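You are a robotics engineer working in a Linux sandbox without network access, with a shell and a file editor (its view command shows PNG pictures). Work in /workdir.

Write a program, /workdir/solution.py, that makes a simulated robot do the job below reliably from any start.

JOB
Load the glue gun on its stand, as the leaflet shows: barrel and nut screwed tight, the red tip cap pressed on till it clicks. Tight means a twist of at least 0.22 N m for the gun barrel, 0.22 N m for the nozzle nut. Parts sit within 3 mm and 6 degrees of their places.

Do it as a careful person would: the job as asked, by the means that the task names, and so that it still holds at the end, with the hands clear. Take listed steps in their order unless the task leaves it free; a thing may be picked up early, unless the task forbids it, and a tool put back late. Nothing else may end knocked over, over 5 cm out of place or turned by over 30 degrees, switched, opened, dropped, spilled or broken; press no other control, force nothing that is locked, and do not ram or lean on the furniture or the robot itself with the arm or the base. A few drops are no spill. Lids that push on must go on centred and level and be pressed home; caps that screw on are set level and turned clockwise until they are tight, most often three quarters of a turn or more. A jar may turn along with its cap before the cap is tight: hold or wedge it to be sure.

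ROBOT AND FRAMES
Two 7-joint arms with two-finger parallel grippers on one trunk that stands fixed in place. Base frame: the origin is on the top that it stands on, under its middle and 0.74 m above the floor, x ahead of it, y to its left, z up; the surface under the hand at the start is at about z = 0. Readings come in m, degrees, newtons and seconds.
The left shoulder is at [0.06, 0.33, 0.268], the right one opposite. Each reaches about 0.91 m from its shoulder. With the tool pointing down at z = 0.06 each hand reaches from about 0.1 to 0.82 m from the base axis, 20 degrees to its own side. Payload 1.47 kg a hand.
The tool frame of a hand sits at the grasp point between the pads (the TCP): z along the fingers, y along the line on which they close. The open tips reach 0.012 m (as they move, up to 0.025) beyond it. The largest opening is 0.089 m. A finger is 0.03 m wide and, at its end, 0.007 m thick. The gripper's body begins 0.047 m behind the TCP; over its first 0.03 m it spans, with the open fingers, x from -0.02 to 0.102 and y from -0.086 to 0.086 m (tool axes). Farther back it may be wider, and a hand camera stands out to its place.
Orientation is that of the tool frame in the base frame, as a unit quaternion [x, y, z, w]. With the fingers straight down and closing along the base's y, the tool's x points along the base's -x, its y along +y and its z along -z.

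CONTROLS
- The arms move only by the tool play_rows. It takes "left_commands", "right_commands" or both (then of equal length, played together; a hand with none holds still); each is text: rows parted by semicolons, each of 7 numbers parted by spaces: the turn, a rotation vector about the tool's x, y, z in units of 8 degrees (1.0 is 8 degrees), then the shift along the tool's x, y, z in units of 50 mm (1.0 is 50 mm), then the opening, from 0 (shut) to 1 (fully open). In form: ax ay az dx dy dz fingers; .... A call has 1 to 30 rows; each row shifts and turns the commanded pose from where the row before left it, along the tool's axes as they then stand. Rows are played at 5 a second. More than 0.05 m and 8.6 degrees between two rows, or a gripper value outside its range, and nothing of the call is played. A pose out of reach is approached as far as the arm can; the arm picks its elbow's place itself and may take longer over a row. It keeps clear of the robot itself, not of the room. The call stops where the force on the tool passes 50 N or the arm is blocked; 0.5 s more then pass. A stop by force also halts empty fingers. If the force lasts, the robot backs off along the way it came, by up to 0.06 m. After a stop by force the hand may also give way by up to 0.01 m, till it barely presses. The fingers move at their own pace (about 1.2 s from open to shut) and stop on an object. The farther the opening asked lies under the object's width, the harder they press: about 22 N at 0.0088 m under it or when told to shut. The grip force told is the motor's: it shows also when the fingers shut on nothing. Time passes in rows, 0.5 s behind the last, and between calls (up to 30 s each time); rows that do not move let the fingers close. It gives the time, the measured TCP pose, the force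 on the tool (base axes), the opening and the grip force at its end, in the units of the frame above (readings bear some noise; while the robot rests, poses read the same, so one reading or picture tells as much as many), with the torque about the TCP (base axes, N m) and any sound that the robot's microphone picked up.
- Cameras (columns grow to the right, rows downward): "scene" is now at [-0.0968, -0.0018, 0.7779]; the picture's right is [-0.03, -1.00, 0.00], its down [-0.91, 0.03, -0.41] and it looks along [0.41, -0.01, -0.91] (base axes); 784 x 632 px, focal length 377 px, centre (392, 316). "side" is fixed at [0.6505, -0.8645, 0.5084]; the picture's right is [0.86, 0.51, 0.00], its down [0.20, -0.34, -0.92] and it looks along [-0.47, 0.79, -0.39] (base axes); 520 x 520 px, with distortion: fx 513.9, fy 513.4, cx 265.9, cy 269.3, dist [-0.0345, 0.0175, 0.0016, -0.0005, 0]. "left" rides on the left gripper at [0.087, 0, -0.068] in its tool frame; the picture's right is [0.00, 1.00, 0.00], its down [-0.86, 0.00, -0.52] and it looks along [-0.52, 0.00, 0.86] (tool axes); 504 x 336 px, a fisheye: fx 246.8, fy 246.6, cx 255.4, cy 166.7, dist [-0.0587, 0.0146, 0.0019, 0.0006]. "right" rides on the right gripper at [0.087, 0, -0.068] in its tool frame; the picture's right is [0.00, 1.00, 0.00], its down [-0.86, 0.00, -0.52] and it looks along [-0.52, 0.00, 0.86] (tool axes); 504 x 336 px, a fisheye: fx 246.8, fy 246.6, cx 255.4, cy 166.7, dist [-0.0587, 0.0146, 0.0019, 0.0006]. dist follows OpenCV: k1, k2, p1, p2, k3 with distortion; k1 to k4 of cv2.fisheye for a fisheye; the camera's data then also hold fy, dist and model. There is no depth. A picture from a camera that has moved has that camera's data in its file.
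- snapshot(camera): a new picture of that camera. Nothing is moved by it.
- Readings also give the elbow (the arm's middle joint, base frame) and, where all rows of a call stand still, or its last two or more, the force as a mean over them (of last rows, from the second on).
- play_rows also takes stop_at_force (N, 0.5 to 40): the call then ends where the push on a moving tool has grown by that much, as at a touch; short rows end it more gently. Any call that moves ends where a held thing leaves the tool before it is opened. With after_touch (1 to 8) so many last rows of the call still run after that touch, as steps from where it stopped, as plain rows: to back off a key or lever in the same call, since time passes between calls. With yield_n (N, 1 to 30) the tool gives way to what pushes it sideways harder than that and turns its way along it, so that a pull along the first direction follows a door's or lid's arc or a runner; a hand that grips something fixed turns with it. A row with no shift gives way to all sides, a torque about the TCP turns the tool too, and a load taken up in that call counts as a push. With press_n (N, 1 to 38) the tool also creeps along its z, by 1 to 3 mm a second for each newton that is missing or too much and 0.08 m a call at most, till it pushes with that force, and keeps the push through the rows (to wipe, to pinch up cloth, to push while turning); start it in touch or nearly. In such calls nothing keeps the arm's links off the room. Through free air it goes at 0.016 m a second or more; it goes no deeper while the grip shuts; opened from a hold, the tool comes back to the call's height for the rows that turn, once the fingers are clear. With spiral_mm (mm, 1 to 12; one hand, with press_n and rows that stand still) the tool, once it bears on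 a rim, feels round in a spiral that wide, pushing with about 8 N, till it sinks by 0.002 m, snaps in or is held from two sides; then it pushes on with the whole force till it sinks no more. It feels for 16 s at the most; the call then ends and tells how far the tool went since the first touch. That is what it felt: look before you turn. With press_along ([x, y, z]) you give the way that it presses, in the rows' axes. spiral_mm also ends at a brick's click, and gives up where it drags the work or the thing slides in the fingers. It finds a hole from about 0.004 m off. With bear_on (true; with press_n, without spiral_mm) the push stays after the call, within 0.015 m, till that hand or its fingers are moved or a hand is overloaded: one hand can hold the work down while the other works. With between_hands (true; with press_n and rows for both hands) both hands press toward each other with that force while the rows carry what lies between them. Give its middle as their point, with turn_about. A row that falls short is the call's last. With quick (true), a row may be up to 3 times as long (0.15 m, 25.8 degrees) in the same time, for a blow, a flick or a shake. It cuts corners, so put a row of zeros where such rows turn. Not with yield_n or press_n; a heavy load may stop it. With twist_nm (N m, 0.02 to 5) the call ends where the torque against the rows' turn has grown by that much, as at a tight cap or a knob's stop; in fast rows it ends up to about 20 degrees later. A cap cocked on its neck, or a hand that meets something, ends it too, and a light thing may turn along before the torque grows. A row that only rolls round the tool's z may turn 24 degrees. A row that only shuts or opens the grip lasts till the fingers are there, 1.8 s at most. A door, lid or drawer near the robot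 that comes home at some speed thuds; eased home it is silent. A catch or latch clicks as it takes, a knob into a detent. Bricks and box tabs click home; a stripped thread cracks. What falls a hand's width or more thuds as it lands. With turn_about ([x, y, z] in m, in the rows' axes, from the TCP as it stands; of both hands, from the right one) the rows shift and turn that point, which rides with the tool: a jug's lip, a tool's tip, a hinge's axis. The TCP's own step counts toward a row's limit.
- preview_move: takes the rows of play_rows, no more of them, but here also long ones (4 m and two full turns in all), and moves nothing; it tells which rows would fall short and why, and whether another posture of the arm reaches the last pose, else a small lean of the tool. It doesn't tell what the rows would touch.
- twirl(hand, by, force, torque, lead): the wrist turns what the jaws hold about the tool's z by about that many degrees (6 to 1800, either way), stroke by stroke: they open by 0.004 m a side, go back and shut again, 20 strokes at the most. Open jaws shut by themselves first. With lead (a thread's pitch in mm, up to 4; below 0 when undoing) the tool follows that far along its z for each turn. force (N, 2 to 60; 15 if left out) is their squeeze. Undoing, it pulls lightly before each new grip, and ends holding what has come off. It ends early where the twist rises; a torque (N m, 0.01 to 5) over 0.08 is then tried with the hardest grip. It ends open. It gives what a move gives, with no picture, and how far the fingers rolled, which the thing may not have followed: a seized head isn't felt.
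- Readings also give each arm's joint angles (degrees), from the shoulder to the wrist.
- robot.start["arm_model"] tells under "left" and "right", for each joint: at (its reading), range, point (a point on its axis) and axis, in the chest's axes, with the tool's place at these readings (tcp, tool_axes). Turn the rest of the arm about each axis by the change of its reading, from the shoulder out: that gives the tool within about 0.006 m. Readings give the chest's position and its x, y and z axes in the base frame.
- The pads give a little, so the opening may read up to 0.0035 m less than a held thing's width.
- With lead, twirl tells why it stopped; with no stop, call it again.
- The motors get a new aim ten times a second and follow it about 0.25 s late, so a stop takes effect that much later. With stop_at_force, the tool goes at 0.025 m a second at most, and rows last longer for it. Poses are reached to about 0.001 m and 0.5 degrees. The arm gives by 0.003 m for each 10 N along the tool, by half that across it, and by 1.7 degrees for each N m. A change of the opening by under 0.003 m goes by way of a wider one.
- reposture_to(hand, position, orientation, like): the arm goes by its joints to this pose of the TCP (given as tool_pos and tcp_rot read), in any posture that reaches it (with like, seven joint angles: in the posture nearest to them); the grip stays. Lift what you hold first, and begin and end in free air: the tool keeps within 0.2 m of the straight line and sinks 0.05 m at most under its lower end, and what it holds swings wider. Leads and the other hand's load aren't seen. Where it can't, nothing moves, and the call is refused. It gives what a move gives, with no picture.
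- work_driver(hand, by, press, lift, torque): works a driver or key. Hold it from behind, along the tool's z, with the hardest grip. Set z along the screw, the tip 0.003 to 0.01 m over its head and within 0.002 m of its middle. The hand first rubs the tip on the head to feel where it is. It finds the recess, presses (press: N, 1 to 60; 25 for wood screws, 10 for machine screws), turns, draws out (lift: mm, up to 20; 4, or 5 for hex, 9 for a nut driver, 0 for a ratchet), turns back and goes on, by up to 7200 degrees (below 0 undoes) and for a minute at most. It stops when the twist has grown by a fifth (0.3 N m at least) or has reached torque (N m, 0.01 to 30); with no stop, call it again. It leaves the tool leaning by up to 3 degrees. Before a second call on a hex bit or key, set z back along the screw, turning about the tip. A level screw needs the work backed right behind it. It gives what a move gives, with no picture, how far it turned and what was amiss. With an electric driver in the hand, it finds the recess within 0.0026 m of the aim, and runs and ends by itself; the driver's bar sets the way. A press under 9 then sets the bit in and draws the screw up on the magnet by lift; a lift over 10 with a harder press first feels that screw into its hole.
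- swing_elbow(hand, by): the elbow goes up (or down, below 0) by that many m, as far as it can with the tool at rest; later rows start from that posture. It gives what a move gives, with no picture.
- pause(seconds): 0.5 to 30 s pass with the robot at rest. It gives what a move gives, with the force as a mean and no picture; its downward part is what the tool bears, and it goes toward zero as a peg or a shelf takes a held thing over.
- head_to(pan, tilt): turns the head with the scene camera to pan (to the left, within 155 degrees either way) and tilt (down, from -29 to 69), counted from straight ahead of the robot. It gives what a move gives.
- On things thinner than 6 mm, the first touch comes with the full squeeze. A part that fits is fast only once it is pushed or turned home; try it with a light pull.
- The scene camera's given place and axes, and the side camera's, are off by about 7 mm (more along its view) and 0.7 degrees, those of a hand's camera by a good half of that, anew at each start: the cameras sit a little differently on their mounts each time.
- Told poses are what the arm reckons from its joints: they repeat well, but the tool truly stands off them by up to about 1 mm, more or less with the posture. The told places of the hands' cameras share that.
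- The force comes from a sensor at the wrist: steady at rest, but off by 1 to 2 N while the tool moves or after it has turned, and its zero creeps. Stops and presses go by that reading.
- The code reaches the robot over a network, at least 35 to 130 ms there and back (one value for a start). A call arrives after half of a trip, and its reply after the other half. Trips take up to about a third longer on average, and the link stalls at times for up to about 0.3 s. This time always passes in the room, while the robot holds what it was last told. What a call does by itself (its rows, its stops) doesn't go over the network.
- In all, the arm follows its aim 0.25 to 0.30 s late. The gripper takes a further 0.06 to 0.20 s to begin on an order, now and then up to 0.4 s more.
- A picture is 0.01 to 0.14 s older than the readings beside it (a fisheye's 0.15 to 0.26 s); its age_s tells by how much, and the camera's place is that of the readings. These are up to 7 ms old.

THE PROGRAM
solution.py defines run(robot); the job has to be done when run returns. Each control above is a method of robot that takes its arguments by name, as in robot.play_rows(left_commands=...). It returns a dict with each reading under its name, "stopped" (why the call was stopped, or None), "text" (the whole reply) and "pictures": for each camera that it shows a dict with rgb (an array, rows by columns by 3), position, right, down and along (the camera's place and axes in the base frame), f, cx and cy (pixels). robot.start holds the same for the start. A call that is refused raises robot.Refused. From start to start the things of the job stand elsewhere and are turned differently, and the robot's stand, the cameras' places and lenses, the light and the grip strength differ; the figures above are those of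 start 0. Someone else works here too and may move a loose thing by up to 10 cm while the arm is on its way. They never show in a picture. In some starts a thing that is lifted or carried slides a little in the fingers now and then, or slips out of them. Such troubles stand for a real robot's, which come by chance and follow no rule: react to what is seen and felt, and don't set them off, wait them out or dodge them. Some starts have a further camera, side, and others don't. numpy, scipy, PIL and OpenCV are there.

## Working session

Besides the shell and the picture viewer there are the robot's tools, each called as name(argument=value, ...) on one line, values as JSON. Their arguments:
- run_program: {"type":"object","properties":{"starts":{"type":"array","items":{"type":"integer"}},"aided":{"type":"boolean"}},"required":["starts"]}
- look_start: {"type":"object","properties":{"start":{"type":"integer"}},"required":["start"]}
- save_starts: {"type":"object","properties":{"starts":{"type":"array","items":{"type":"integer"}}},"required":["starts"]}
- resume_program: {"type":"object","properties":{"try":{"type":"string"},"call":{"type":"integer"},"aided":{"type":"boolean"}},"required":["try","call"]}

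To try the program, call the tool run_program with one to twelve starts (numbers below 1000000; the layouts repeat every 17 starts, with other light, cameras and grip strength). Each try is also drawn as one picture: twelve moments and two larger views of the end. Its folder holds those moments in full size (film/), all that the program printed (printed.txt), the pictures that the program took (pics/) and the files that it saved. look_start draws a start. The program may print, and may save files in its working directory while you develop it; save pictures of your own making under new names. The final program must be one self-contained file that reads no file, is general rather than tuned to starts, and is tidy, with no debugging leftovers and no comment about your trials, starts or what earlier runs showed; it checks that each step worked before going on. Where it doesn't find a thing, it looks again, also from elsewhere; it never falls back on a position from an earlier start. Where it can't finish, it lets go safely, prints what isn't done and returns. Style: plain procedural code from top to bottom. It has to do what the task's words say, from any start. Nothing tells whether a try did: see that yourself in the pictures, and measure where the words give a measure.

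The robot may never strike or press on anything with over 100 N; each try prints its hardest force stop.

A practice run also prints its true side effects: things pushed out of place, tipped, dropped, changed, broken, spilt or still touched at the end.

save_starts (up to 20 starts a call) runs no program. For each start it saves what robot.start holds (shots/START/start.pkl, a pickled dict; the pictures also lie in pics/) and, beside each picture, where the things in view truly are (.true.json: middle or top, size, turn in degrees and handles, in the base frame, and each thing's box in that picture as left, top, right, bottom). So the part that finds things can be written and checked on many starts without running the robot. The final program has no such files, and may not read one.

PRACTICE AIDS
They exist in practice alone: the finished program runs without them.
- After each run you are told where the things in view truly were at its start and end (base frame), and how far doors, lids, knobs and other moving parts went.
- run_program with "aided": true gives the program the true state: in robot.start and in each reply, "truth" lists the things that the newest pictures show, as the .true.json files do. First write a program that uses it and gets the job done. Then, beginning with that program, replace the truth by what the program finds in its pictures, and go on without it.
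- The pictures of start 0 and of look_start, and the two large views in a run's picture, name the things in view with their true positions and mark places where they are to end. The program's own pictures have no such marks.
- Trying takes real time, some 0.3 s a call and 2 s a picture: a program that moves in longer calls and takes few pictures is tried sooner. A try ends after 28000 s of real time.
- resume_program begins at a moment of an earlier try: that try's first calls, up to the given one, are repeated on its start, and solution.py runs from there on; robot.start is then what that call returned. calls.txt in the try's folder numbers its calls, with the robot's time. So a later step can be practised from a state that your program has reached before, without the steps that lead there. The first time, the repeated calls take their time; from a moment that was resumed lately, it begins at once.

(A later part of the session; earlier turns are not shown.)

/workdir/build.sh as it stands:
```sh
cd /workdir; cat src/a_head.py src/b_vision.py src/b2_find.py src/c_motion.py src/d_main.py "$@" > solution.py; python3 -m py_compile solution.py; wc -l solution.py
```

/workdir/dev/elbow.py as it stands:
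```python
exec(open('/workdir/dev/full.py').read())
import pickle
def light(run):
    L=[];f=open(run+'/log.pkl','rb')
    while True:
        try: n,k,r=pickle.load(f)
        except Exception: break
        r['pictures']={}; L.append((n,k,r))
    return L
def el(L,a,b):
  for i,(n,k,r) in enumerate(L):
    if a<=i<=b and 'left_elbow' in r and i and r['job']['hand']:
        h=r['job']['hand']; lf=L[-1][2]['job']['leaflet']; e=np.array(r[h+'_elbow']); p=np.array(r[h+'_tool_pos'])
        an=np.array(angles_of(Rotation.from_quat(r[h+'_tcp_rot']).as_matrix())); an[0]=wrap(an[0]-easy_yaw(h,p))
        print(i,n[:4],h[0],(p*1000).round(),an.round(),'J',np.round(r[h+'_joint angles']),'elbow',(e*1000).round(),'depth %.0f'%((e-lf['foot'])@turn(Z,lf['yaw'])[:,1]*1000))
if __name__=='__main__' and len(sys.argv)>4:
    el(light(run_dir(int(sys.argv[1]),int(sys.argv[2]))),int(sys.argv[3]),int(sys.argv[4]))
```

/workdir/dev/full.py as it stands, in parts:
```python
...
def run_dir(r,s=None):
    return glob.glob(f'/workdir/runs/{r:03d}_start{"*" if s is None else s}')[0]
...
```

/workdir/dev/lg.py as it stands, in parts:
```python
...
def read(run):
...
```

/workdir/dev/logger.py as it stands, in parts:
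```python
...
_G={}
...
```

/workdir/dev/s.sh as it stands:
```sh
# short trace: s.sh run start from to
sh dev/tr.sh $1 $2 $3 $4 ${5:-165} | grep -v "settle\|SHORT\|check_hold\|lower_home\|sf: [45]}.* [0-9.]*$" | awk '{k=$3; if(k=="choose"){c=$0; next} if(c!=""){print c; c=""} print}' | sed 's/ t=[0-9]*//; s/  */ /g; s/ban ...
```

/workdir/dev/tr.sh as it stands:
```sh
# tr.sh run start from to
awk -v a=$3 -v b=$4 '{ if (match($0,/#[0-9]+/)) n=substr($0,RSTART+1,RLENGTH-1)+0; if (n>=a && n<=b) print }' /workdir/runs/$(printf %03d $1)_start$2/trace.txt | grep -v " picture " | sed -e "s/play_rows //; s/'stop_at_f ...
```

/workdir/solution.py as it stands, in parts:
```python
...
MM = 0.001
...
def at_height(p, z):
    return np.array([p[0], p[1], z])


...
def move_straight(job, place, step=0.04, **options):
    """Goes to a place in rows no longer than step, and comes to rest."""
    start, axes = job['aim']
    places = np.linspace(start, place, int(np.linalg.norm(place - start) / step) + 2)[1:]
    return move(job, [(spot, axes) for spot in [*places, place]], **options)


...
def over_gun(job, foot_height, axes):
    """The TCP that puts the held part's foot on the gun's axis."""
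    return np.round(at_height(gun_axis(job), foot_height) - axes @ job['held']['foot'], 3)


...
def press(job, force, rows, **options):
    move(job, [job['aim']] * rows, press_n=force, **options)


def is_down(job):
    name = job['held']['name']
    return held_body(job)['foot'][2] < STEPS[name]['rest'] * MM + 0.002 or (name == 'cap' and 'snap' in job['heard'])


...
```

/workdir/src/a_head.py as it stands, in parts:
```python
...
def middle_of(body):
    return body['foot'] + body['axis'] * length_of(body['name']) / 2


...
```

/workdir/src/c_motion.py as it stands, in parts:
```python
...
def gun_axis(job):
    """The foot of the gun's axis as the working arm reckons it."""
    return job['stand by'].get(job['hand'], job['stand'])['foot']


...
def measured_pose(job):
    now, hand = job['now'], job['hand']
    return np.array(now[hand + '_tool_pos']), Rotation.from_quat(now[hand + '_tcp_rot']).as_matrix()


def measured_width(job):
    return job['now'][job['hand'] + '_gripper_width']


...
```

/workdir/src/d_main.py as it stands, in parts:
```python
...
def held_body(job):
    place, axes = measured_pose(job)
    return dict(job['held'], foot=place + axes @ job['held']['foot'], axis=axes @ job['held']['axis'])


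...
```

View /workdir/runs/013_start14/film.png

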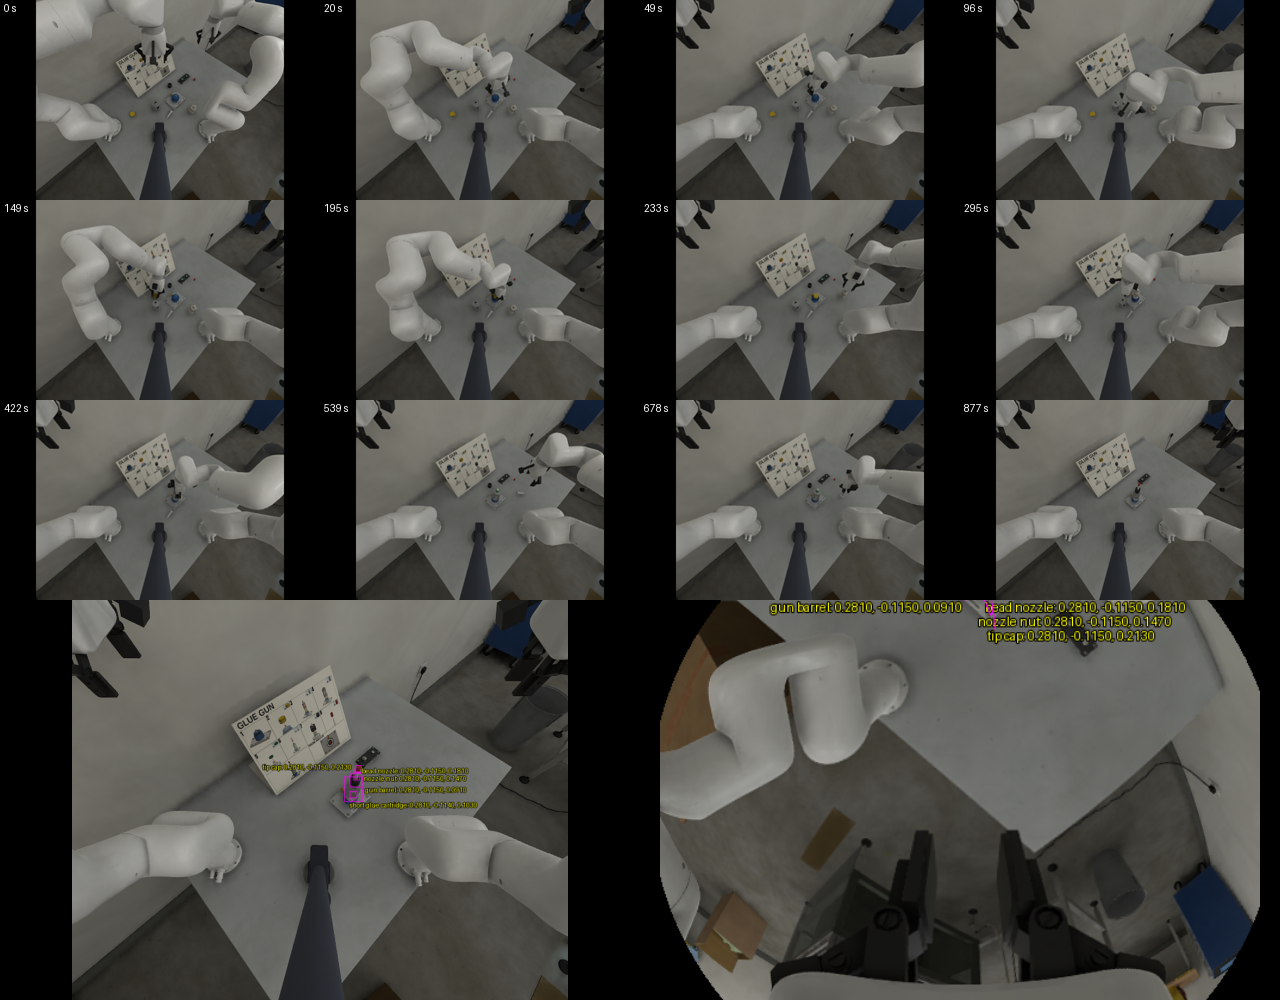

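```bash
cd /workdir && cat > dev/slides.py <<'E'
import sys; sys.argv=sys.argv[:1]+['x']+sys.argv[1:] if False else sys.argv
_a=sys.argv[1:]; sys.argv=sys.argv[:1]
exec(open('/workdir/dev/elbow.py').read())
for run in _a:
    L=light(run); prev=None
    print(run)
    for i,(n,k,r) in enumerate(L):
        if i and 'left_tool_pos' in r and r['job']['held'] and r.get('truth'):
            job=dict(r['job'],now=r); h=job['held']; T={t['name']:t for t in r['truth']}
            t=T.get(NM[h['name']])
            if not t: continue
            p,a=measured_pose(job); m=(np.array(t['middle'])-p)@a
            e=(m-middle_of(h))*1000
            if np.linalg.norm(e)>2.2 and n!='twirl': print('  ',i,n,h['name'],e.round(1),'w',measured_width(job),list(k)[1:])
E
OMP_NUM_THREADS=1 python3 dev/slides.py runs/013_* runs/011_* 2>&1 | tail -70; OMP_NUM_THREADS=1 python3 dev/elbow.py 13 14 272 296
```

```text
runs/013_start0
Traceback (most recent call last):
  File "/workdir/dev/slides.py", line 12, in <module>
    p,a=measured_pose(job); m=(np.array(t['middle'])-p)@a
                                        ~^^^^^^^^^^
KeyError: 'middle'
274 play r [ 307. -334.   59.] [ 64. -60.  -0.] J [  39.  -35.  -95.  169.   32.   39. -142.] elbow [ -40. -478.  506.] depth -690
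276 play r [ 307. -334.   59.] [ 64. -60.  -0.] J [  39.  -35.  -95.  170.   32.   39. -142.] elbow [ -40. -477.  507.] depth -690
277 play r [ 307. -334.   27.] [ 64. -60.  -0.] J [  52.  -39. -110.  168.   30.   33. -146.] elbow [ -22. -517.  485.] depth -705
278 play r [ 307. -334.   27.] [ 64. -60.  -0.] J [  52.  -39. -110.  168.   30.   33. -146.] elbow [ -22. -517.  485.] depth -705
281 swin r [ 307. -334.   27.] [ 64. -60.   0.] J [  90.  -14. -136.  164.   63.   53. -169.] elbow [  96. -439.  543.] depth -566
282 play r [ 326. -335.   68.] [-14.  23.   0.] J [-47.  -5.  43. 149.   9.  58.   5.] elbow [  95. -316.  563.] depth -480
283 play r [ 329. -335.   62.] [-28.  37.  -0.] J [-49.  11.  39. 139.   6.  68.  16.] elbow [ 147. -380.  548.] depth -488
284 play r [ 329. -335.   44.] [-27.  37.  -0.] J [-48.  14.  38. 139.   4.  65.  18.] elbow [ 159. -392.  542.] depth -488
285 play r [ 329. -335.   44.] [-27.  37.  -0.] J [-48.  14.  38. 139.   4.  65.  18.] elbow [ 159. -392.  542.] depth -488
286 play r [ 329. -335.  108.] [-28.  37.  -0.] J [-49.   3.  39. 137.  10.  76.  14.] elbow [ 121. -350.  559.] depth -486
288 play r [ 310. -326.  160.] [-70.   0.  -0.] J [-40. -53.  39. 162.  33.  68.  42.] elbow [ -81. -170.  476.] depth -503
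291 swin r [ 309. -326.  160.] [-70.  -0.   0.] J [-17. -44.  18. 164.  15.  60.  58.] elbow [ -97. -264.  512.] depth -581
292 play r [ 310. -326.  160.] [70.  0.  0.] J [ 13. -43. -12. 164. -10.  59. -62.] elbow [ -96. -378.  517.] depth -660
296 play r [ 310. -324.  200.] [-1. -0.  0.] J [ -2. -45.   3. 159.   2.  66.  -1.] elbow [-111. -321.  511.] depth -631
```

```bash
cd /workdir && cat > /tmp/a.py <<'E'
exec(open('/workdir/dev/elbow.py').read())
L=light('runs/013_start14')
print(L[0][2]['truth'][0]); print(L[281][2]['text'][:400]); print([ (i,n,len(r.get('truth',[]))) for i,(n,k,r) in enumerate(L)][78:90])
print(L[170][2]['text'][:700])
E
OMP_NUM_THREADS=1 python3 /tmp/a.py
```

```text
{'name': 'pusher disc', 'centre': [0.156, 0.197, 0.009], 'size': [0.035, 0.035, 0.018], 'yaw': -159.0, 'tilt': 0, 'foot_top_z': [0.0, 0.018]}
time: 635.7
left_tool_pos: [0.2401, 0.3298, 0.5497]
left_tcp_rot: [-0.707, 0.707, 0.001, 0.001]
left_wrist_force: [0.3, 0.1, -0.1]
left_ft_torque: [0.0, 0.03, -0.02]
left_gripper_width: 0.0884
left_grasp_force: 0.0
left_joint angles: [1.5, -36.2, -0.5, 90.9, -0.4, 125.3, -89.1]
left_elbow: [-0.071, 0.3341, 0.535]
right_tool_pos: [0.3071, -0.3343, 0.0267]
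right_tcp_rot: [0.738, 0.453, 0.426, -0.261
[(78, 'play_rows', 8), (79, 'play_rows', 8), (80, 'snapshot', 8), (81, 'preview_move', 8), (82, 'play_rows', 8), (83, 'snapshot', 8), (84, 'play_rows', 8), (85, 'play_rows', 8), (86, 'play_rows', 8), (87, 'play_rows', 8), (88, 'snapshot', 8), (89, 'play_rows', 8)]
time: 422.2
left_tool_pos: [0.2401, 0.3298, 0.5496]
left_tcp_rot: [-0.707, 0.707, 0.001, 0.001]
left_wrist_force: [0.1, 0.2, 0.0]
left_mean force: [0.0, 0.27, -0.02]
left_ft_torque: [-0.01, 0.01, -0.02]
left_gripper_width: 0.0884
left_grasp_force: 0.1
left_joint angles: [1.4, -36.2, -0.4, 90.9, -0.4, 125.3, -89.2]
left_elbow: [-0.071, 0.3341, 0.535]
right_tool_pos: [0.2811, -0.1148, 0.1245]
right_tcp_rot: [0.729, -0.684, -0.003, -0.002]
right_wrist_force: [0.5, 0.4, 0.2]
right_mean force: [0.48, 0.78, 0.29]
right_ft_torque: [-0.08, 0.07, 0.01]
right_gripper_width: 0.0653
right_grasp_force: 0.0
right_joint angles: [7.8, -28.0, 37.6, 156.9, 23.1, 48.2, 112.7]
right_elbow: [-0.044, -0.3121, 0.5
```

```bash
cd /workdir && sed -i "s/t\['middle'\]/t['centre']/; s/list(k)\[1:\])/list(k)[1:],'tilt',t['tilt'])/" dev/slides.py && OMP_NUM_THREADS=1 python3 dev/slides.py runs/013_* runs/011_* runs/012_start{28,19} 2>&1 | tail -70; cat > /tmp/a.py <<'E'
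exec(open('/workdir/dev/elbow.py').read())
L=light('runs/013_start14')
print(L[281][2]['text'][-300:]); print(L[170][2]['text'][-500:])
E
OMP_NUM_THREADS=1 python3 /tmp/a.py
```

```text
   233 play_rows cap [ -1.6   0.4 -14.6] w 0.0135 ['press_n'] tilt 0
   234 play_rows cap [ -1.5   0.3 -14.9] w 0.0275 [] tilt 0
runs/013_start14
   145 play_rows barrel [ 19.3 -23.5  91.3] w 0.0 [] tilt 0
   194 play_rows seal [ 1.9  0.1 -1.3] w 0.022 ['stop_at_force'] tilt 2
   196 play_rows seal [ 1.5 -0.3 -1.6] w 0.022 ['press_n'] tilt 19
   216 play_rows nozzle [-2.6  1.6  1. ] w 0.026 [] tilt 97
   236 play_rows nozzle [-18.9  13.5  46.5] w 0.0 [] tilt 98
   237 play_rows nozzle [-18.5  13.3  46.8] w 0.026 [] tilt 98
   259 play_rows nozzle [ 1.5  0.8 -1.5] w 0.0123 [] tilt 90
   260 play_rows nozzle [ 1.9 -0.1 -1.6] w 0.0123 ['stop_at_force'] tilt 90
   261 play_rows nozzle [3.  0.9 1.1] w 0.026 [] tilt 97
   283 play_rows nozzle [ 2.   0.2 -1.1] w 0.012 [] tilt 1
   332 play_rows nut [-0.3 -0.1  5.5] w 0.064 [] tilt 0
   351 play_rows cap [-1.6 -0.5 -4.9] w 0.0137 ['press_n'] tilt 0
   352 play_rows cap [-2.1  0.3 -4.9] w 0.0279 [] tilt 0
runs/013_start2
   184 play_rows nut [-0.1  0.6  6.1] w 0.0639 [] tilt 0
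   203 play_rows cap [-2.6  0.7 -6.1] w 0.0136 ['press_n'] tilt 0
   204 play_rows cap [-3.1  0.1 -6.1] w 0.0276 [] tilt 0
runs/013_start6
   124 play_rows seal [ 1.6 -0.7 -1.4] w 0.0221 [] tilt 29
   126 play_rows seal [-1.1 -0.2  4. ] w 0.036 [] tilt 0
   249 play_rows nut [ 2.2 -0.3 -1. ] w 0.0328 ['press_n'] tilt 10
   252 play_rows nut [-1.1  0.2  6.6] w 0.0632 [] tilt 0
   272 play_rows cap [-2.4 -0.2 -7.1] w 0.0141 ['press_n'] tilt 0
   273 play_rows cap [-2.3 -0.2 -7.1] w 0.0275 [] tilt 0
runs/011_start0
   101 play_rows seal [ 0.2  1.3 -1.8] w 0.0225 [] tilt 33
   102 play_rows seal [ 0.5  1.2 -1.9] w 0.0225 [] tilt 33
   104 play_rows seal [-6.3  2.4  1.3] w 0.0365 [] tilt 0
runs/011_start12
   115 play_rows seal [-2.9  0.4  5.3] w 0.0359 [] tilt 0
   179 play_rows nut [-0.4  0.1  6.7] w 0.0651 [] tilt 0
   204 play_rows cap [ -4.3  -0.3 -18.9] w 0.0132 ['press_n'] tilt 0
   205 play_rows cap [ -4.3  -0.3 -18.9] w 0.0273 [] tilt 0
runs/011_start14
runs/011_start2
   120 play_rows barrel [134.4  41.7 203. ] w 0.0 [] tilt 90
runs/012_start28
   42 play_rows disc [ 0.7  0.6 36.3] w 0.0549 [] tilt 0
   43 play_rows disc [ 0.4  0.7 86.3] w 0.0549 [] tilt 0
   44 play_rows disc [ 0.2  0.9 86.5] w 0.0 [] tilt 0
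   76 play_rows cartridge [-0.4  0.  42.6] w 0.0595 [] tilt 0
   77 play_rows cartridge [-0.5  0.2 93.4] w 0.0595 [] tilt 0
   78 play_rows cartridge [-0.3  0.4 92.9] w 0.0 [] tilt 0
   110 play_rows barrel [ -0.5   0.5 131.5] w 0.0713 [] tilt 0
   111 play_rows barrel [ -0.    0.  181.6] w 0.0713 [] tilt 0
   112 play_rows barrel [  0.4   0.2 181.5] w 0.0 [] tilt 0
   150 play_rows seal [-1.   1.  29.5] w 0.0415 [] tilt 42
   151 play_rows seal [-0.6  0.6 79.7] w 0.0415 [] tilt 42
   152 play_rows seal [-0.7  0.7 79.6] w 0.0 [] tilt 42
   174 play_rows seal [4.1 0.3 7.6] w 0.0357 [] tilt 0
   215 play_rows nozzle [ 0.7  1.  30.7] w 0.0319 [] tilt 0
   216 play_rows nozzle [ 1.   0.5 80.9] w 0.0319 [] tilt 0
   217 play_rows nozzle [ 0.9  0.5 80.9] w 0.0 [] tilt 0
   269 play_rows nut [  2.1   1.  231. ] w 0.0536 [] tilt 3
   270 play_rows nut [  1.1   1.3 280.9] w 0.0536 [] tilt 0
   271 play_rows nut [  1.8   1.  280.6] w 0.0 [] tilt 0
   312 play_rows nut [-0.3  0.4  5.9] w 0.0639 [] tilt 0
   327 play_rows cap [ 0.9 -0.1 33.6] w 0.0341 [] tilt 0
   328 play_rows cap [ 1.4 -0.4 84.3] w 0.0341 [] tilt 0
   329 play_rows cap [ 1.5 -0.3 84.2] w 0.0 [] tilt 0
runs/012_start19
   41 play_rows disc [ 0.9 -0.5 36.7] w 0.0549 [] tilt 0
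   42 play_rows disc [ 0.3 -0.4 86.4] w 0.0549 [] tilt 0
   43 play_rows disc [ 0.3 -0.3 86.4] w 0.0 [] tilt 0
   94 play_rows cartridge [-74.7   3.4 123.2] w 0.0596 [] tilt 98
   95 play_rows cartridge [-75.2   5.  173. ] w 0.0596 [] tilt 98
   96 play_rows cartridge [-75.3   5.1 172.9] w 0.0 [] tilt 98
joint angles: [89.7, -14.3, -136.3, 163.5, 62.6, 53.3, -168.6]
right_elbow: [0.0959, -0.439, 0.5431]
right hand out of reach, approached as far as the arm can: row 1
chest position: [-0.0, 0.0, 0.2681]
chest axes: [[1.0, 0.0001, 0.0], [-0.0001, 1.0, 0.0], [0.0, 0.0, 1.0]]
head pan, tilt: [0.9, 64.0]
0.003, -0.002]
right_wrist_force: [0.5, 0.4, 0.2]
right_mean force: [0.48, 0.78, 0.29]
right_ft_torque: [-0.08, 0.07, 0.01]
right_gripper_width: 0.0653
right_grasp_force: 0.0
right_joint angles: [7.8, -28.0, 37.6, 156.9, 23.1, 48.2, 112.7]
right_elbow: [-0.044, -0.3121, 0.5461]
chest position: [-0.0, 0.0, 0.2681]
chest axes: [[1.0, 0.0, 0.0], [0.0, 1.0, 0.0], [0.0, 0.0, 1.0]]
head pan, tilt: [0.9, 64.0]
fingers rolled: 154.0
strokes: 3
stopped: the twist at the wrist rose to the torque asked for
```

```bash
cd /workdir && sh dev/s.sh 13 6 100 280 150 | cut -c1-150; sh dev/tr.sh 13 0 228 240 150; sh dev/tr.sh 11 12 200 210 150; OMP_NUM_THREADS=1 python3 dev/slides.py runs/013_start0
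```

```text
#108 choose -> <right [398 -253 50] roll 77 pitch 0 cost 4 room 30 w21 p7>
#114 take seal -> True | held {seal [-0 0 27] axis:[5 0 -1000] score:1.132}
#115 choose -> <right [319 -80 168] roll 0 pitch 0 cost 0 room 77 >
 #119 {sf: 8} [319 -79 178] F [-0.4, -0.3, -0] w 0.0221 28 7 (right hand): TOUCH
 #120 {'press_n': 15} [319 -79 174] F [-6.5, -3.8, 14] w 0.0221 27.5
 #121 {'press_n': 15, 'spiral_mm': 4} [317 -80 174] F [3.6, -3.1, 7] w 0.0221 28.8
 #122 {sf: 20} [316 -82 201] F [-0.1, -0.1, 0] w 0.0221 27.2
#123 choose -> <right [289 131 27] roll 0 pitch 0 cost 1 room 53 >
 #125 {sf: 3} [288 130 31] F [-0.1, 0.0, 0] w 0.0221 27 13 (right hand): TOUCH
#127 put_down -> [288 130 7]
#133 inspect seal [288 130 7] -> True {seal [288 128 0] score:1.108}
#144 choose -> <right [289 129 26] roll -3 pitch 0 cost 3 room 52 w21 p7>
#146 take seal -> False | held
#161 inspect seal [219 79 3] False -> True {seal [218 79 0] score:1.089}
#161 inspect seal [288 128 3] -> True {seal [218 79 0] score:1.089}
#172 choose -> <left [219 79 26] roll 28 pitch 0 cost 3 room 52 w21 p7>
#178 take seal -> True | held {seal [0 0 25] axis:[5 -0 -1000] score:0.7723}
#179 choose -> <left [318 -80 167] roll 0 pitch 0 cost 0 room 85 >
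 #183 {sf: 8} [318 -80 166] F [-1.5, 2.8, 6] w 0.0221 27.9
#186 height_on_gun seal -> -0.0008896
#186 do_step seal -> None cpu 35
#191 choose -> <left [350 -190 43] roll -19 pitch 0 cost 1 room 24 w12 p7>
#197 take nozzle -> True | held {nozzle [1 0 43] axis:[-5 -0 -1000] score:0.4384}
#198 choose -> <left [317 -79 190] roll 0 pitch 0 cost 0 room 134 >
 #202 {sf: 8} [317 -79 190] F [0.2, 0.5, 0] w 0.0125 27 9 (left hand): TOUCH
 #203 {'press_n': 20} [317 -80 190] F [-4.8, 8.0, 19] w 0.0125 28.1
#206 height_on_gun nozzle -> 0.0003121
#206 do_step nozzle ->
#214 choose -> <right [220 -257 29] roll -55 pitch 25 cost 9 room 36 w34 p7>
#220 take nut -> True | held {nut [2 0 30] axis:[-424 -0 -905] score:1.441}
#221 choose -> <right [324 139 29] roll 0 pitch 25 cost 2 room 36 >
 #224 {sf: 3} [324 139 29] F [0.4, 0.1, 1] w 0.0339 28 16 (right hand): TOUCH
#226 put_down -> [318 130 14]
#232 inspect nut [318 130 14] -> True {nut [319 131 0] score:1.156}
#237 choose -> <right [320 131 30] roll -1 pitch 0 cost 0 room 58 w34 p7>
#243 take nut -> True | held {nut [0 0 29] axis:[4 -0 -1000] score:1.531}
#244 choose -> <right [318 -80 162] roll -0 pitch 0 cost 0 room 108 >
 #248 {sf: 8} [318 -79 176] F [0.3, -0.2, -0] w 0.0328 27 21 (right hand): TOUCH
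 #249 {'press_n': 15} [318 -79 169] F [-2.7, -2.2, 9] w 0.0328 28.1
 #250 twirl {'hand': 'right', 'by': 900, 'force': 20, 'torque': 0.3, 'lead': 2} [318 -79 169] F [0.4, -0.6, 0] w 0.0493 0 None 900
 #251 twirl {'hand': 'right', 'by': 900, 'force': 20, 'torque': 0.3, 'lead': 2} [318 -80 169] F [0.3, -0.1, 0] w 0.0493 0 the twist
#251 screw_tight -> True
#254 height_on_gun nut -> 8.161e-07
#254 do_step nut -> None cpu 19
#260 choose -> <right [451 -127 28] roll 73 pitch 0 cost 1 room 34 w13 p7>
#266 take cap -> True | held {cap [-0 0 27] axis:[-1 0 -1000] score:0.8773}
#267 choose -> <right [319 -80 230] roll 0 pitch 0 cost 0 room 174 >
 #271 {sf: 8} [319 -79 231] F [-0.4, -0.8, 1] w 0.0141 28 10 (right hand): TOUCH
 #272 {'press_n': 25} [320 -78 223] F [-5.3, -3.2, 21] w 0.0141 27 None HEARD snap 
#275 height_on_gun cap -> 0.0003555
#275 do_step cap ->
#228 t=555 choose  -> <right [280.0 -116.0 231.0] roll 0 pitch 0 bank 0 cost 0.2 room 169 >
#230 t=560 check_hold  -> True | held {cap [1.2 0.0 28.1] axis:[-0.3 -0.0 -1000.0] score:0.8922}
    #231 t=562 {sf: 4} [280.7 -116.3 247.3] F [-0.4, 0.2, 0.0] w 0.014 22.0
    #232 t=565 {sf: 8} [280.0 -116.1 232.5] F [0.6, -0.2, 6.8] w 0.014 21.6
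#232 t=565 lower_home  -> True
    #233 t=568 {'press_n': 25} [281.9 -114.5 217.0] F [0.6, -2.8, 18.3] w 0.0135 22.2 None HEARD snap  
#236 t=570 height_on_gun  cap -> 0.0003571
#236 t=570 do_step  cap ->
#201 t=564 check_hold  -> True | held {cap [-0.2 0.0 28.1] axis:[0.1 -0.0 -1000.0] score:0.8019}
    #202 t=566 {sf: 4} [309.7 143.7 246.8] F [0.1, -0.1, 0.0] w 0.0135 26.6
    #203 t=568 {sf: 8} [310.6 143.5 232.6] F [0.0, -1.9, 7.3] w 0.0135 27.1
#203 t=568 lower_home  -> True
    #204 t=571 {'press_n': 25} [312.4 145.8 212.8] F [0.8, -2.1, 15.9] w 0.0132 26.2 None HEARD snap 
#207 t=574 height_on_gun  cap -> 0.0006207
#207 t=574 do_step  cap ->
runs/013_start0
   142 play_rows seal [-5.5  0.3  5.7] w 0.0355 [] tilt 0
   214 play_rows nut [-0.2  0.1  6.2] w 0.0645 [] tilt 0
   233 play_rows cap [ -1.6   0.4 -14.6] w 0.0135 ['press_n'] tilt 0
   234 play_rows cap [ -1.5   0.3 -14.9] w 0.0275 [] tilt 0
```

```bash
cd /workdir && cat > dev/inserts.py <<'E'
import sys
_a=sys.argv[1:]; sys.argv=sys.argv[:1]
exec(open('/workdir/dev/elbow.py').read())
name=_a[0]
for run in _a[1:]:
    L=light(run)
    for i,(n,k,r) in enumerate(L):
        if i and 'left_tool_pos' in r and r['job']['held'] and r['job']['held']['name']==name and (k.get('stop_at_force') in (4,8) or 'press_n' in k):
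            job=dict(r['job'],now=r); T={t['name']:t for t in r.get('truth',[])}; h=job['hand']
            t=T.get(NM[name]); c=T.get(NM['cartridge']); p,a=measured_pose(job)
            print(run[5:],i,h[0],{x[:5]:y for x,y in k.items() if 'comm' not in x},'est',((held_body(job)['foot']-gun_axis(job))*1000).round(1),'F',r[h+'_wrist_force'],'x',a[:2,0].round(1),'true',t and (np.array(t['centre'])*1000).round(),t and t['tilt'],c and (np.array(c['centre'][:2])*1000).round(),c and c['tilt'])
E
OMP_NUM_THREADS=1 python3 dev/inserts.py seal runs/013_* runs/011_* runs/012_start28 2>&1 | sed 's/  */ /g'
```

```text
013_start0 171 r {'stop_': 4} est [ -0.2 -0.2 158.7] F [-0.1, -0.3, 0.1] x [0.7 0.7] true [ 281. -115. 162.] 1 [ 282. -114.] 0
013_start0 172 r {'stop_': 8} est [ 0.3 0.6 141.2] F [-0.4, -0.4, 1.1] x [0.7 0.7] true [ 282. -114. 145.] 1 [ 282. -114.] 0
013_start14 194 r {'stop_': 4} est [ -0.2 0.7 156.7] F [-0.2, -0.1, -0.4] x [0.7 0.7] true [ 282. -113. 161.] 2 [ 281. -114.] 0
013_start14 195 r {'stop_': 8} est [ -0. 0.6 151. ] F [-0.5, -0.4, 0.4] x [0.7 0.7] true [ 282. -113. 155.] 2 [ 281. -114.] 0
013_start14 196 r {'press': 15} est [ 0.3 0.7 146.4] F [-3.8, -5.8, 14.6] x [0.7 0.7] true [ 282. -113. 151.] 19 [ 282. -114.] 0
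013_start14 197 r {'press': 15, 'spira': 4} est [ -0.6 -0.8 139.7] F [-0.1, 0.2, 0.3] x [0.7 0.7] true [ 281. -116. 144.] 0 [ 281. -115.] 0
013_start2 141 r {'stop_': 4} est [ 0.7 -0.5 157.1] F [-0.3, 0.2, 0.3] x [0.7 0.7] true [ 282. -115. 161.] 2 [ 282. -114.] 0
013_start2 142 r {'stop_': 8} est [ -0.1 0.1 141. ] F [0.5, -0.5, 0.9] x [0.7 0.7] true [ 281. -115. 145.] 2 [ 282. -114.] 0
013_start6 118 r {'stop_': 4} est [ 1. -0.2 158. ] F [0.3, 0.1, 0.1] x [0.7 0.7] true [320. -79. 161.] 1 [319. -80.] 0
013_start6 119 r {'stop_': 8} est [ 0.2 -0.2 151.9] F [-0.4, -0.3, -0.2] x [0.7 0.7] true [320. -79. 155.] 4 [319. -80.] 0
013_start6 120 r {'press': 15} est [ 0.7 0.1 147.8] F [-6.5, -3.8, 14.6] x [0.7 0.7] true [320. -79. 152.] 30 [319. -80.] 0
013_start6 121 r {'press': 15, 'spira': 4} est [ -1.2 0.5 147.8] F [3.6, -3.1, 7.6] x [0.7 0.7] true [318. -79. 152.] 27 [318. -80.] 1
013_start6 182 l {'stop_': 4} est [ -0.2 -0.6 157.9] F [0.0, 0.0, 0.2] x [ 0.5 -0.8] true [318. -80. 162.] 3 [318. -80.] 0
013_start6 183 l {'stop_': 8} est [ 0.5 -1.2 140.7] F [-1.5, 2.8, 6.4] x [ 0.5 -0.8] true [318. -81. 145.] 3 [318. -80.] 0
011_start0 127 r {'stop_': 4} est [ 0.2 0.3 157.9] F [-0.3, -0.1, 0.1] x [0.7 0.7] true [ 282. -114. 162.] 2 [ 282. -114.] 0
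011_start0 128 r {'stop_': 8} est [ 0.1 0.4 150.7] F [0.1, 0.2, 0.0] x [0.7 0.7] true [ 282. -114. 155.] 2 [ 282. -114.] 0
011_start0 129 r {'press': 15} est [ 0.6 1.1 140.5] F [-4.7, -4.0, 14.6] x [0.7 0.7] true [ 283. -114. 144.] 1 [ 282. -114.] 0
011_start12 107 l {'stop_': 4} est [ 1. 0.2 157.7] F [0.1, 0.2, 0.2] x [ 0.8 -0.6] true [311. 143. 159.] 1 [310. 144.] 0
011_start12 108 l {'stop_': 8} est [ 1.2 -0.7 153.1] F [0.0, 0.0, -0.1] x [ 0.8 -0.6] true [311. 142. 155.] 10 [310. 144.] 0
011_start12 109 l {'press': 15} est [ 2. -0.9 149.3] F [-2.8, 2.5, 15.2] x [ 0.8 -0.6] true [311. 142. 152.] 28 [310. 143.] 0
011_start12 110 l {'press': 15, 'spira': 4} est [ 0.2 -1.4 149.4] F [4.5, 3.3, 5.1] x [ 0.8 -0.6] true [310. 142. 152.] 26 [309. 143.] 1
011_start12 138 l {'stop_': 4} est [ -1.1 0.6 157.3] F [-0.1, 0.0, 0.2] x [ 0.8 -0.6] true [309. 143. 162.] 3 [310. 143.] 0
011_start12 139 l {'stop_': 8} est [ 1. 0. 140.5] F [-2.9, -0.2, 5.1] x [ 0.8 -0.6] true [311. 143. 145.] 3 [310. 143.] 0
011_start14 156 r {'stop_': 4} est [ -0.3 0.2 157.8] F [0.2, -0.1, 0.0] x [0.7 0.7] true [ 281. -114. 161.] 1 [ 281. -114.] 0
011_start14 157 r {'stop_': 8} est [ -0.1 0.2 141.1] F [-0.6, -0.3, 0.6] x [0.7 0.7] true [ 281. -114. 145.] 1 [ 281. -114.] 0
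012_start28 198 r {'stop_': 4} est [ 0.4 0.9 158.2] F [-0.1, -0.1, -0.2] x [0.7 0.7] true [ 282. -113. 161.] 2 [ 282. -114.] 0
012_start28 199 r {'stop_': 8} est [ 0.2 -0.4 141.5] F [-0.9, 0.2, 0.8] x [0.7 0.7] true [ 282. -115. 145.] 2 [ 282. -114.] 0
```

```bash
cd /workdir && sed -n 116,122p runs/013_start6/calls.txt | cut -c1-120; cat > dev/mkresume.py <<'E'
# mkresume.py RUN START CALL code.py : solution.py continues with the job state of that call and runs trial(job)
import sys,base64,subprocess
_a=sys.argv[1:]; sys.argv=sys.argv[:1]
exec(open('/workdir/dev/elbow.py').read())
L=light(run_dir(int(_a[0]),int(_a[1]))); job=L[int(_a[2])+1][2]['job']
code='''

import base64 as _b64
def _run(robot):
    job=_pickle.loads(_b64.b64decode(%r)); job.update(robot=robot,now=robot.start); _G['job']=job
    robot.start.setdefault('arm_model',%r)
    if job['hand']: job['aim']=np.round(measured_pose(job)[0],3),job['aim'][1]
    trial(job)
'''%(base64.b64encode(pickle.dumps(job)),L[0][2]['arm_model'])
open('/tmp/resume_tail.py','w').write(code+open(_a[3]).read())
subprocess.run('sh /workdir/build.sh dev/logger.py /tmp/resume_tail.py',shell=True)
E
cat > /tmp/t.py <<'E'
def trial(job):
    axes=job['aim'][1]; h=job['hand']
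    def st(tag):
        t={q['name']:q for q in job['now'].get('truth',[])}.get('neck seal',{})
        print(tag,((held_body(job)['foot']-gun_axis(job))*1000).round(1),job['now'][h+'_wrist_force'],job['now'][h+'_ft_torque'],t.get('centre'),t.get('tilt'),'t=%.0f'%job['now']['time'],str(job['now']['stopped'])[-70:])
    for off in ([0,0],[1,1],[2,-1],[-2,-2],[-1,2],[2,2]):
        o=np.r_[off,0]*MM
        move_straight(job,over_gun(job,0.158,axes)+o)
        move_straight(job,over_gun(job,0.138,axes)+o,0.001,stop_at_force=2); st(str(off))
        if not is_down(job):
            press(job,3,10,spiral_mm=4); st('   spiral')
        move_straight(job,at_height(job['aim'][0],over_gun(job,0.16,axes)[2]),0.004); st('   up')
E
OMP_NUM_THREADS=1 python3 dev/mkresume.py 13 6 118 /tmp/t.py
```

```text
116 265.6 s play_rows
117 265.7 s snapshot
118 267.4 s play_rows
119 269.3 s play_rows
120 272.0 s play_rows
121 288.9 s play_rows
122 290.9 s play_rows
1391 solution.py
```

resume_program(try="013_start6", call=118, aided=true)

```text
start 6: the program ran to its end; ended at 342 s after 24 calls; force stops 0; side effects: gn seal is still touched; picture: runs/014_start6/film.png
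truly, at the start (base frame, m): pusher disc middle [0.261, -0.171, 0.009], turned 66.0 degrees; short glue cartridge middle [0.46, -0.026, 0.051], turned 65.0 degrees; neck seal middle [0.398, -0.252, 0.027], turned -90.0 degrees; bead nozzle middle [0.35, -0.191, 0.034], turned -61.0 degrees; gun barrel middle [0.368, 0.228, 0.05], turned -16.0 degrees; nozzle nut middle [0.211, -0.252, 0.015], turned -146.0 degrees; tip cap middle [0.451, -0.127, 0.01], turned 160.0 degrees; leaflet middle [0.621, -0.055, 0.133], turned -89.0 degrees
truly, at the end (base frame, m): pusher disc middle [0.318, -0.08, 0.061], turned 60.0 degrees; short glue cartridge middle [0.318, -0.08, 0.103], turned 54.0 degrees; neck seal middle [0.318, -0.08, 0.164], turned -136.0 degrees; bead nozzle middle [0.35, -0.191, 0.034], turned -61.0 degrees; gun barrel middle [0.318, -0.08, 0.091], turned -27.0 degrees; nozzle nut middle [0.211, -0.252, 0.015], turned -146.0 degrees; tip cap middle [0.451, -0.127, 0.01], turned 160.0 degrees; leaflet middle [0.621, -0.055, 0.133], turned -89.0 degrees
t=270 ommanded pose now lies on the row's line, as far along as the tool got
   spiral [ -1.2  -1.  141.3] [-0.3, -0.3, 0.9] [-0.03, 0.03, 0.01] [0.318, -0.08, 0.145] 1 t=276  or is held from two sides; the commanded pose is now the measured one
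   up [ -1.   -0.9 160.5] [0.0, 0.0, -0.5] [-0.01, 0.0, -0.01] [0.318, -0.079, 0.164] 1 t=277 None
[1, 1] [  1.2   1.2 153.8] [0.1, -0.2, 0.6] [0.03, 0.03, 0.0] [0.321, -0.077, 0.157] 1 t=280 ommanded pose now lies on the row's line, as far along as the tool got
   spiral [ -0.9  -1.  141.4] [-0.4, -0.3, 0.7] [0.01, 0.01, 0.0] [0.319, -0.08, 0.145] 2 t=286  or is held from two sides; the commanded pose is now the measured one
   up [ -0.9  -0.9 160.3] [0.0, -0.2, 0.1] [0.04, 0.0, -0.01] [0.319, -0.079, 0.164] 2 t=288 None
[2, -1] [  2.3  -0.7 153.8] [0.2, 0.3, 0.1] [-0.04, 0.02, 0.0] [0.322, -0.079, 0.157] 2 t=291 ommanded pose now lies on the row's line, as far along as the tool got
   spiral [ -1.2  -1.  141.3] [-0.2, -0.4, 1.0] [0.02, 0.04, 0.01] [0.318, -0.08, 0.145] 2 t=299  or is held from two sides; the commanded pose is now the measured one
   up [ -1.2  -1.1 160.4] [0.0, 0.3, -0.1] [-0.05, -0.01, 0.0] [0.319, -0.08, 0.164] 2 t=300 None
[-2, -2] [ -1.5  -1.7 151.7] [0.3, 0.0, 0.1] [0.03, 0.02, -0.01] [0.318, -0.08, 0.155] 2 t=304 ommanded pose now lies on the row's line, as far along as the tool got
   spiral [ -1.9  -2.3 141.4] [0.1, -0.3, 0.7] [-0.01, 0.02, 0.0] [0.318, -0.081, 0.145] 2 t=308  or is held from two sides; the commanded pose is now the measured one
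   up [ -2.2  -2.8 160.2] [0.1, -0.3, 0.0] [0.04, 0.01, -0.01] [0.317, -0.081, 0.164] 2 t=310 None
[-1, 2] [ -0.6   2.7 153.6] [-0.1, 0.3, 0.4] [-0.06, 0.0, 0.0] [0.319, -0.076, 0.157] 2 t=313 ommanded pose now lies on the row's line, as far along as the tool got
   spiral [ -1.9  -1.3 141.3] [-0.1, 0.1, 0.5] [-0.02, 0.02, 0.0] [0.318, -0.08, 0.145] 2 t=322  or is held from two sides; the commanded pose is now the measured one
   up [ -1.5  -0.7 160.3] [-0.2, 0.1, 0.0] [-0.02, -0.03, 0.0] [0.318, -0.079, 0.164] 2 t=324 None
[2, 2] [  2.7   2.3 153.7] [0.2, -0.1, 0.2] [-0.02, 0.04, 0.01] [0.322, -0.076, 0.157] 2 t=327 ommanded pose now lies on the row's line, as far along as the tool got
   spiral [ -2.2  -1.8 141.5] [-0.5, -0.4, 0.6] [0.01, -0.01, 0.0] [0.318, -0.08, 0.145] 2 t=340  or is held from two sides; the commanded pose is now the measured one
   up [ -1.7  -1.2 160.5] [0.1, 0.0, -0.4] [0.0, 0.02, -0.01] [0.318, -0.08, 0.164] 2 t=342 None
```

```bash
cd /workdir && for p in disc cartridge barrel nozzle nut cap; do echo $p; OMP_NUM_THREADS=1 python3 dev/inserts.py $p runs/013_* runs/011_start12 2>&1 | grep -v "'stop_': 4" | sed 's/  */ /g; s/ x \[[^]]*\]//; s/_start/./; s/\. / /g; s/\.\]/]/g; s/ \[[^]]*\] [0-9]*$//'; done
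```

```text
disc
013.0 55 r {'stop_': 8} est [ 0.9 0.7 52.3] F [-1.1, -1.0, 4.8] true [ 282 -114 61] 0
013.14 85 l {'stop_': 8} est [-0.3 -1 52.3] F [-1.0, 1.6, 7.4] true [ 281 -115 61] 0
013.2 55 r {'stop_': 8} est [ 0.7 0.1 52.1] F [0.0, -0.2, 0.7] true [ 282 -115 61] 0
013.6 54 r {'stop_': 8} est [ 0.1 0.2 52.2] F [0.9, 0.3, 6.5] true [318 -80 61] 0
011.12 48 l {'stop_': 8} est [ 0.9 -0.7 52 ] F [0.3, 1.7, 5.3] true [310 143 61] 0
cartridge
013.0 74 r {'stop_': 8} est [ 0.6 0.3 51.7] F [-0.9, 0.0, 0.1] true [ 283 -114 103] 0
013.14 129 r {'stop_': 8} est [-0.3 0.6 52.1] F [-0.6, -1.1, 0.2] true [ 281 -113 103] 0
013.2 96 r {'stop_': 8} est [ 0.7 0.6 52.1] F [0.0, -0.8, -0.1] true [ 282 -114 103] 0
013.6 73 r {'stop_': 8} est [-0 0.1 52.2] F [-1.6, -1.8, 4.2] true [319 -79 103] 0
011.12 66 l {'stop_': 8} est [ 0.3 0.8 52 ] F [-0.5, 1.0, 3.4] true [310 144 103] 0
barrel
013.0 115 r {'stop_': 8} est [-0.2 -0 46.7] F [1.4, 0.8, -2.3] true [ 281 -115 97] 0
013.14 167 r {'stop_': 8} est [ 1.3 1.1 50.6] F [0.0, 0.5, -0.6] true [ 283 -113 101] 0
013.14 168 r {'press': 15} est [ 0.8 0.6 46.4] F [-5.0, -5.0, 14.3] true [ 282 -114 98] 1
013.2 115 r {'stop_': 8} est [ 0.2 -0 47.3] F [-0.1, -0.2, 0.9] true [ 281 -115 97] 0
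013.6 92 r {'stop_': 8} est [ 0.3 0.4 46.9] F [-0.6, 0.0, 0.4] true [318 -80 97] 0
011.12 84 l {'stop_': 8} est [-0.5 0.4 47.6] F [0.7, -0.7, -2.1] true [310 143 97] 0
nozzle
013.0 191 r {'stop_': 8} est [ 0.2 0.1 147 ] F [-0.5, -0.2, 0.2] true [ 282 -114 181] 0
013.0 192 r {'press': 20} est [ 1 0.8 146.8] F [-6.0, -4.5, 17.9] true [ 283 -114 181] 1
013.14 309 r {'stop_': 8} est [ 0.2 0.4 146.9] F [-0.4, -0.3, 0.5] true [ 281 -114 181] 0
013.14 310 r {'press': 20} est [ 1.1 1.1 146.9] F [-6.5, -5.7, 20.4] true [ 282 -113 181] 1
013.2 161 r {'stop_': 8} est [ -0.2 0.2 147.1] F [0.1, -0.1, 5.4] true [ 282 -114 181] 0
013.2 162 r {'press': 20} est [ 0.1 0.5 147.1] F [-5.1, -5.1, 18.7] true [ 282 -114 181] 0
013.6 202 l {'stop_': 8} est [ -0.2 -0.4 147 ] F [0.2, 0.5, 0.8] true [318 -80 181] 0
013.6 203 l {'press': 20} est [ 0.5 -1.6 146.9] F [-4.8, 8.0, 19.6] true [318 -81 181] 1
011.12 157 l {'stop_': 8} est [ 0.1 -0.5 147.2] F [-0.4, 0.4, 0.8] true [310 142 181] 0
011.12 158 l {'press': 20} est [ 1.6 -1.6 147 ] F [-6.7, 5.2, 20.2] true [311 141 181] 2
nut
013.0 211 r {'stop_': 8} est [ 0 0.4 139.6] F [-0.8, -1.8, 4.5] true [ 282 -114 155] 0
013.14 329 r {'stop_': 8} est [ 0.8 1.1 140.2] F [-0.2, -0.1, 0.0] true [ 283 -113 155] 2
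013.2 181 r {'stop_': 8} est [ 0.1 0.6 140.6] F [-1.6, -2.4, 4.4] true [ 282 -114 155] 0
013.6 248 r {'stop_': 8} est [ 0.1 1 146.4] F [0.3, -0.2, -0.2] true [319 -78 161] 0
013.6 249 r {'press': 15} est [ 0.4 1.5 139.8] F [-2.7, -2.2, 9.4] true [320 -77 155] 10
011.12 176 l {'stop_': 8} est [ 0.8 -0.9 139.8] F [-0.5, 0.3, 0.6] true [310 142 154] 2
cap
013.0 232 r {'stop_': 8} est [ 0.2 -0.2 204.4] F [0.6, -0.2, 6.8] true [ 281 -115 214] 0
013.0 233 r {'press': 25} est [ 2.3 1.5 188.9] F [0.6, -2.8, 18.3] true [ 282 -115 213] 0
013.14 350 r {'stop_': 8} est [ -0.2 0.2 204.6] F [-0.3, -0.9, 1.3] true [ 281 -114 215] 0
013.14 351 r {'press': 25} est [ 1.8 1.8 198.6] F [-7.1, -7.4, 24.2] true [ 281 -114 213] 0
013.2 202 r {'stop_': 8} est [ 0.2 -0 204.7] F [-0.4, -0.7, 1.3] true [ 282 -115 215] 0
013.2 203 r {'press': 25} est [ 2 1.5 197.4] F [-4.2, -4.9, 23.8] true [ 282 -115 213] 0
013.6 271 r {'stop_': 8} est [ 0.1 0 204.5] F [-0.4, -0.8, 1.3] true [318 -80 215] 0
013.6 272 r {'press': 25} est [ 1.8 1.8 196.4] F [-5.3, -3.2, 21.7] true [318 -80 213] 0
011.12 203 r {'stop_': 8} est [ 0.2 0.5 204.5] F [0.0, -1.9, 7.3] true [310 143 214] 0
011.12 204 r {'press': 25} est [ 2.1 3 184.7] F [0.8, -2.1, 15.9] true [310 142 213] 0
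```

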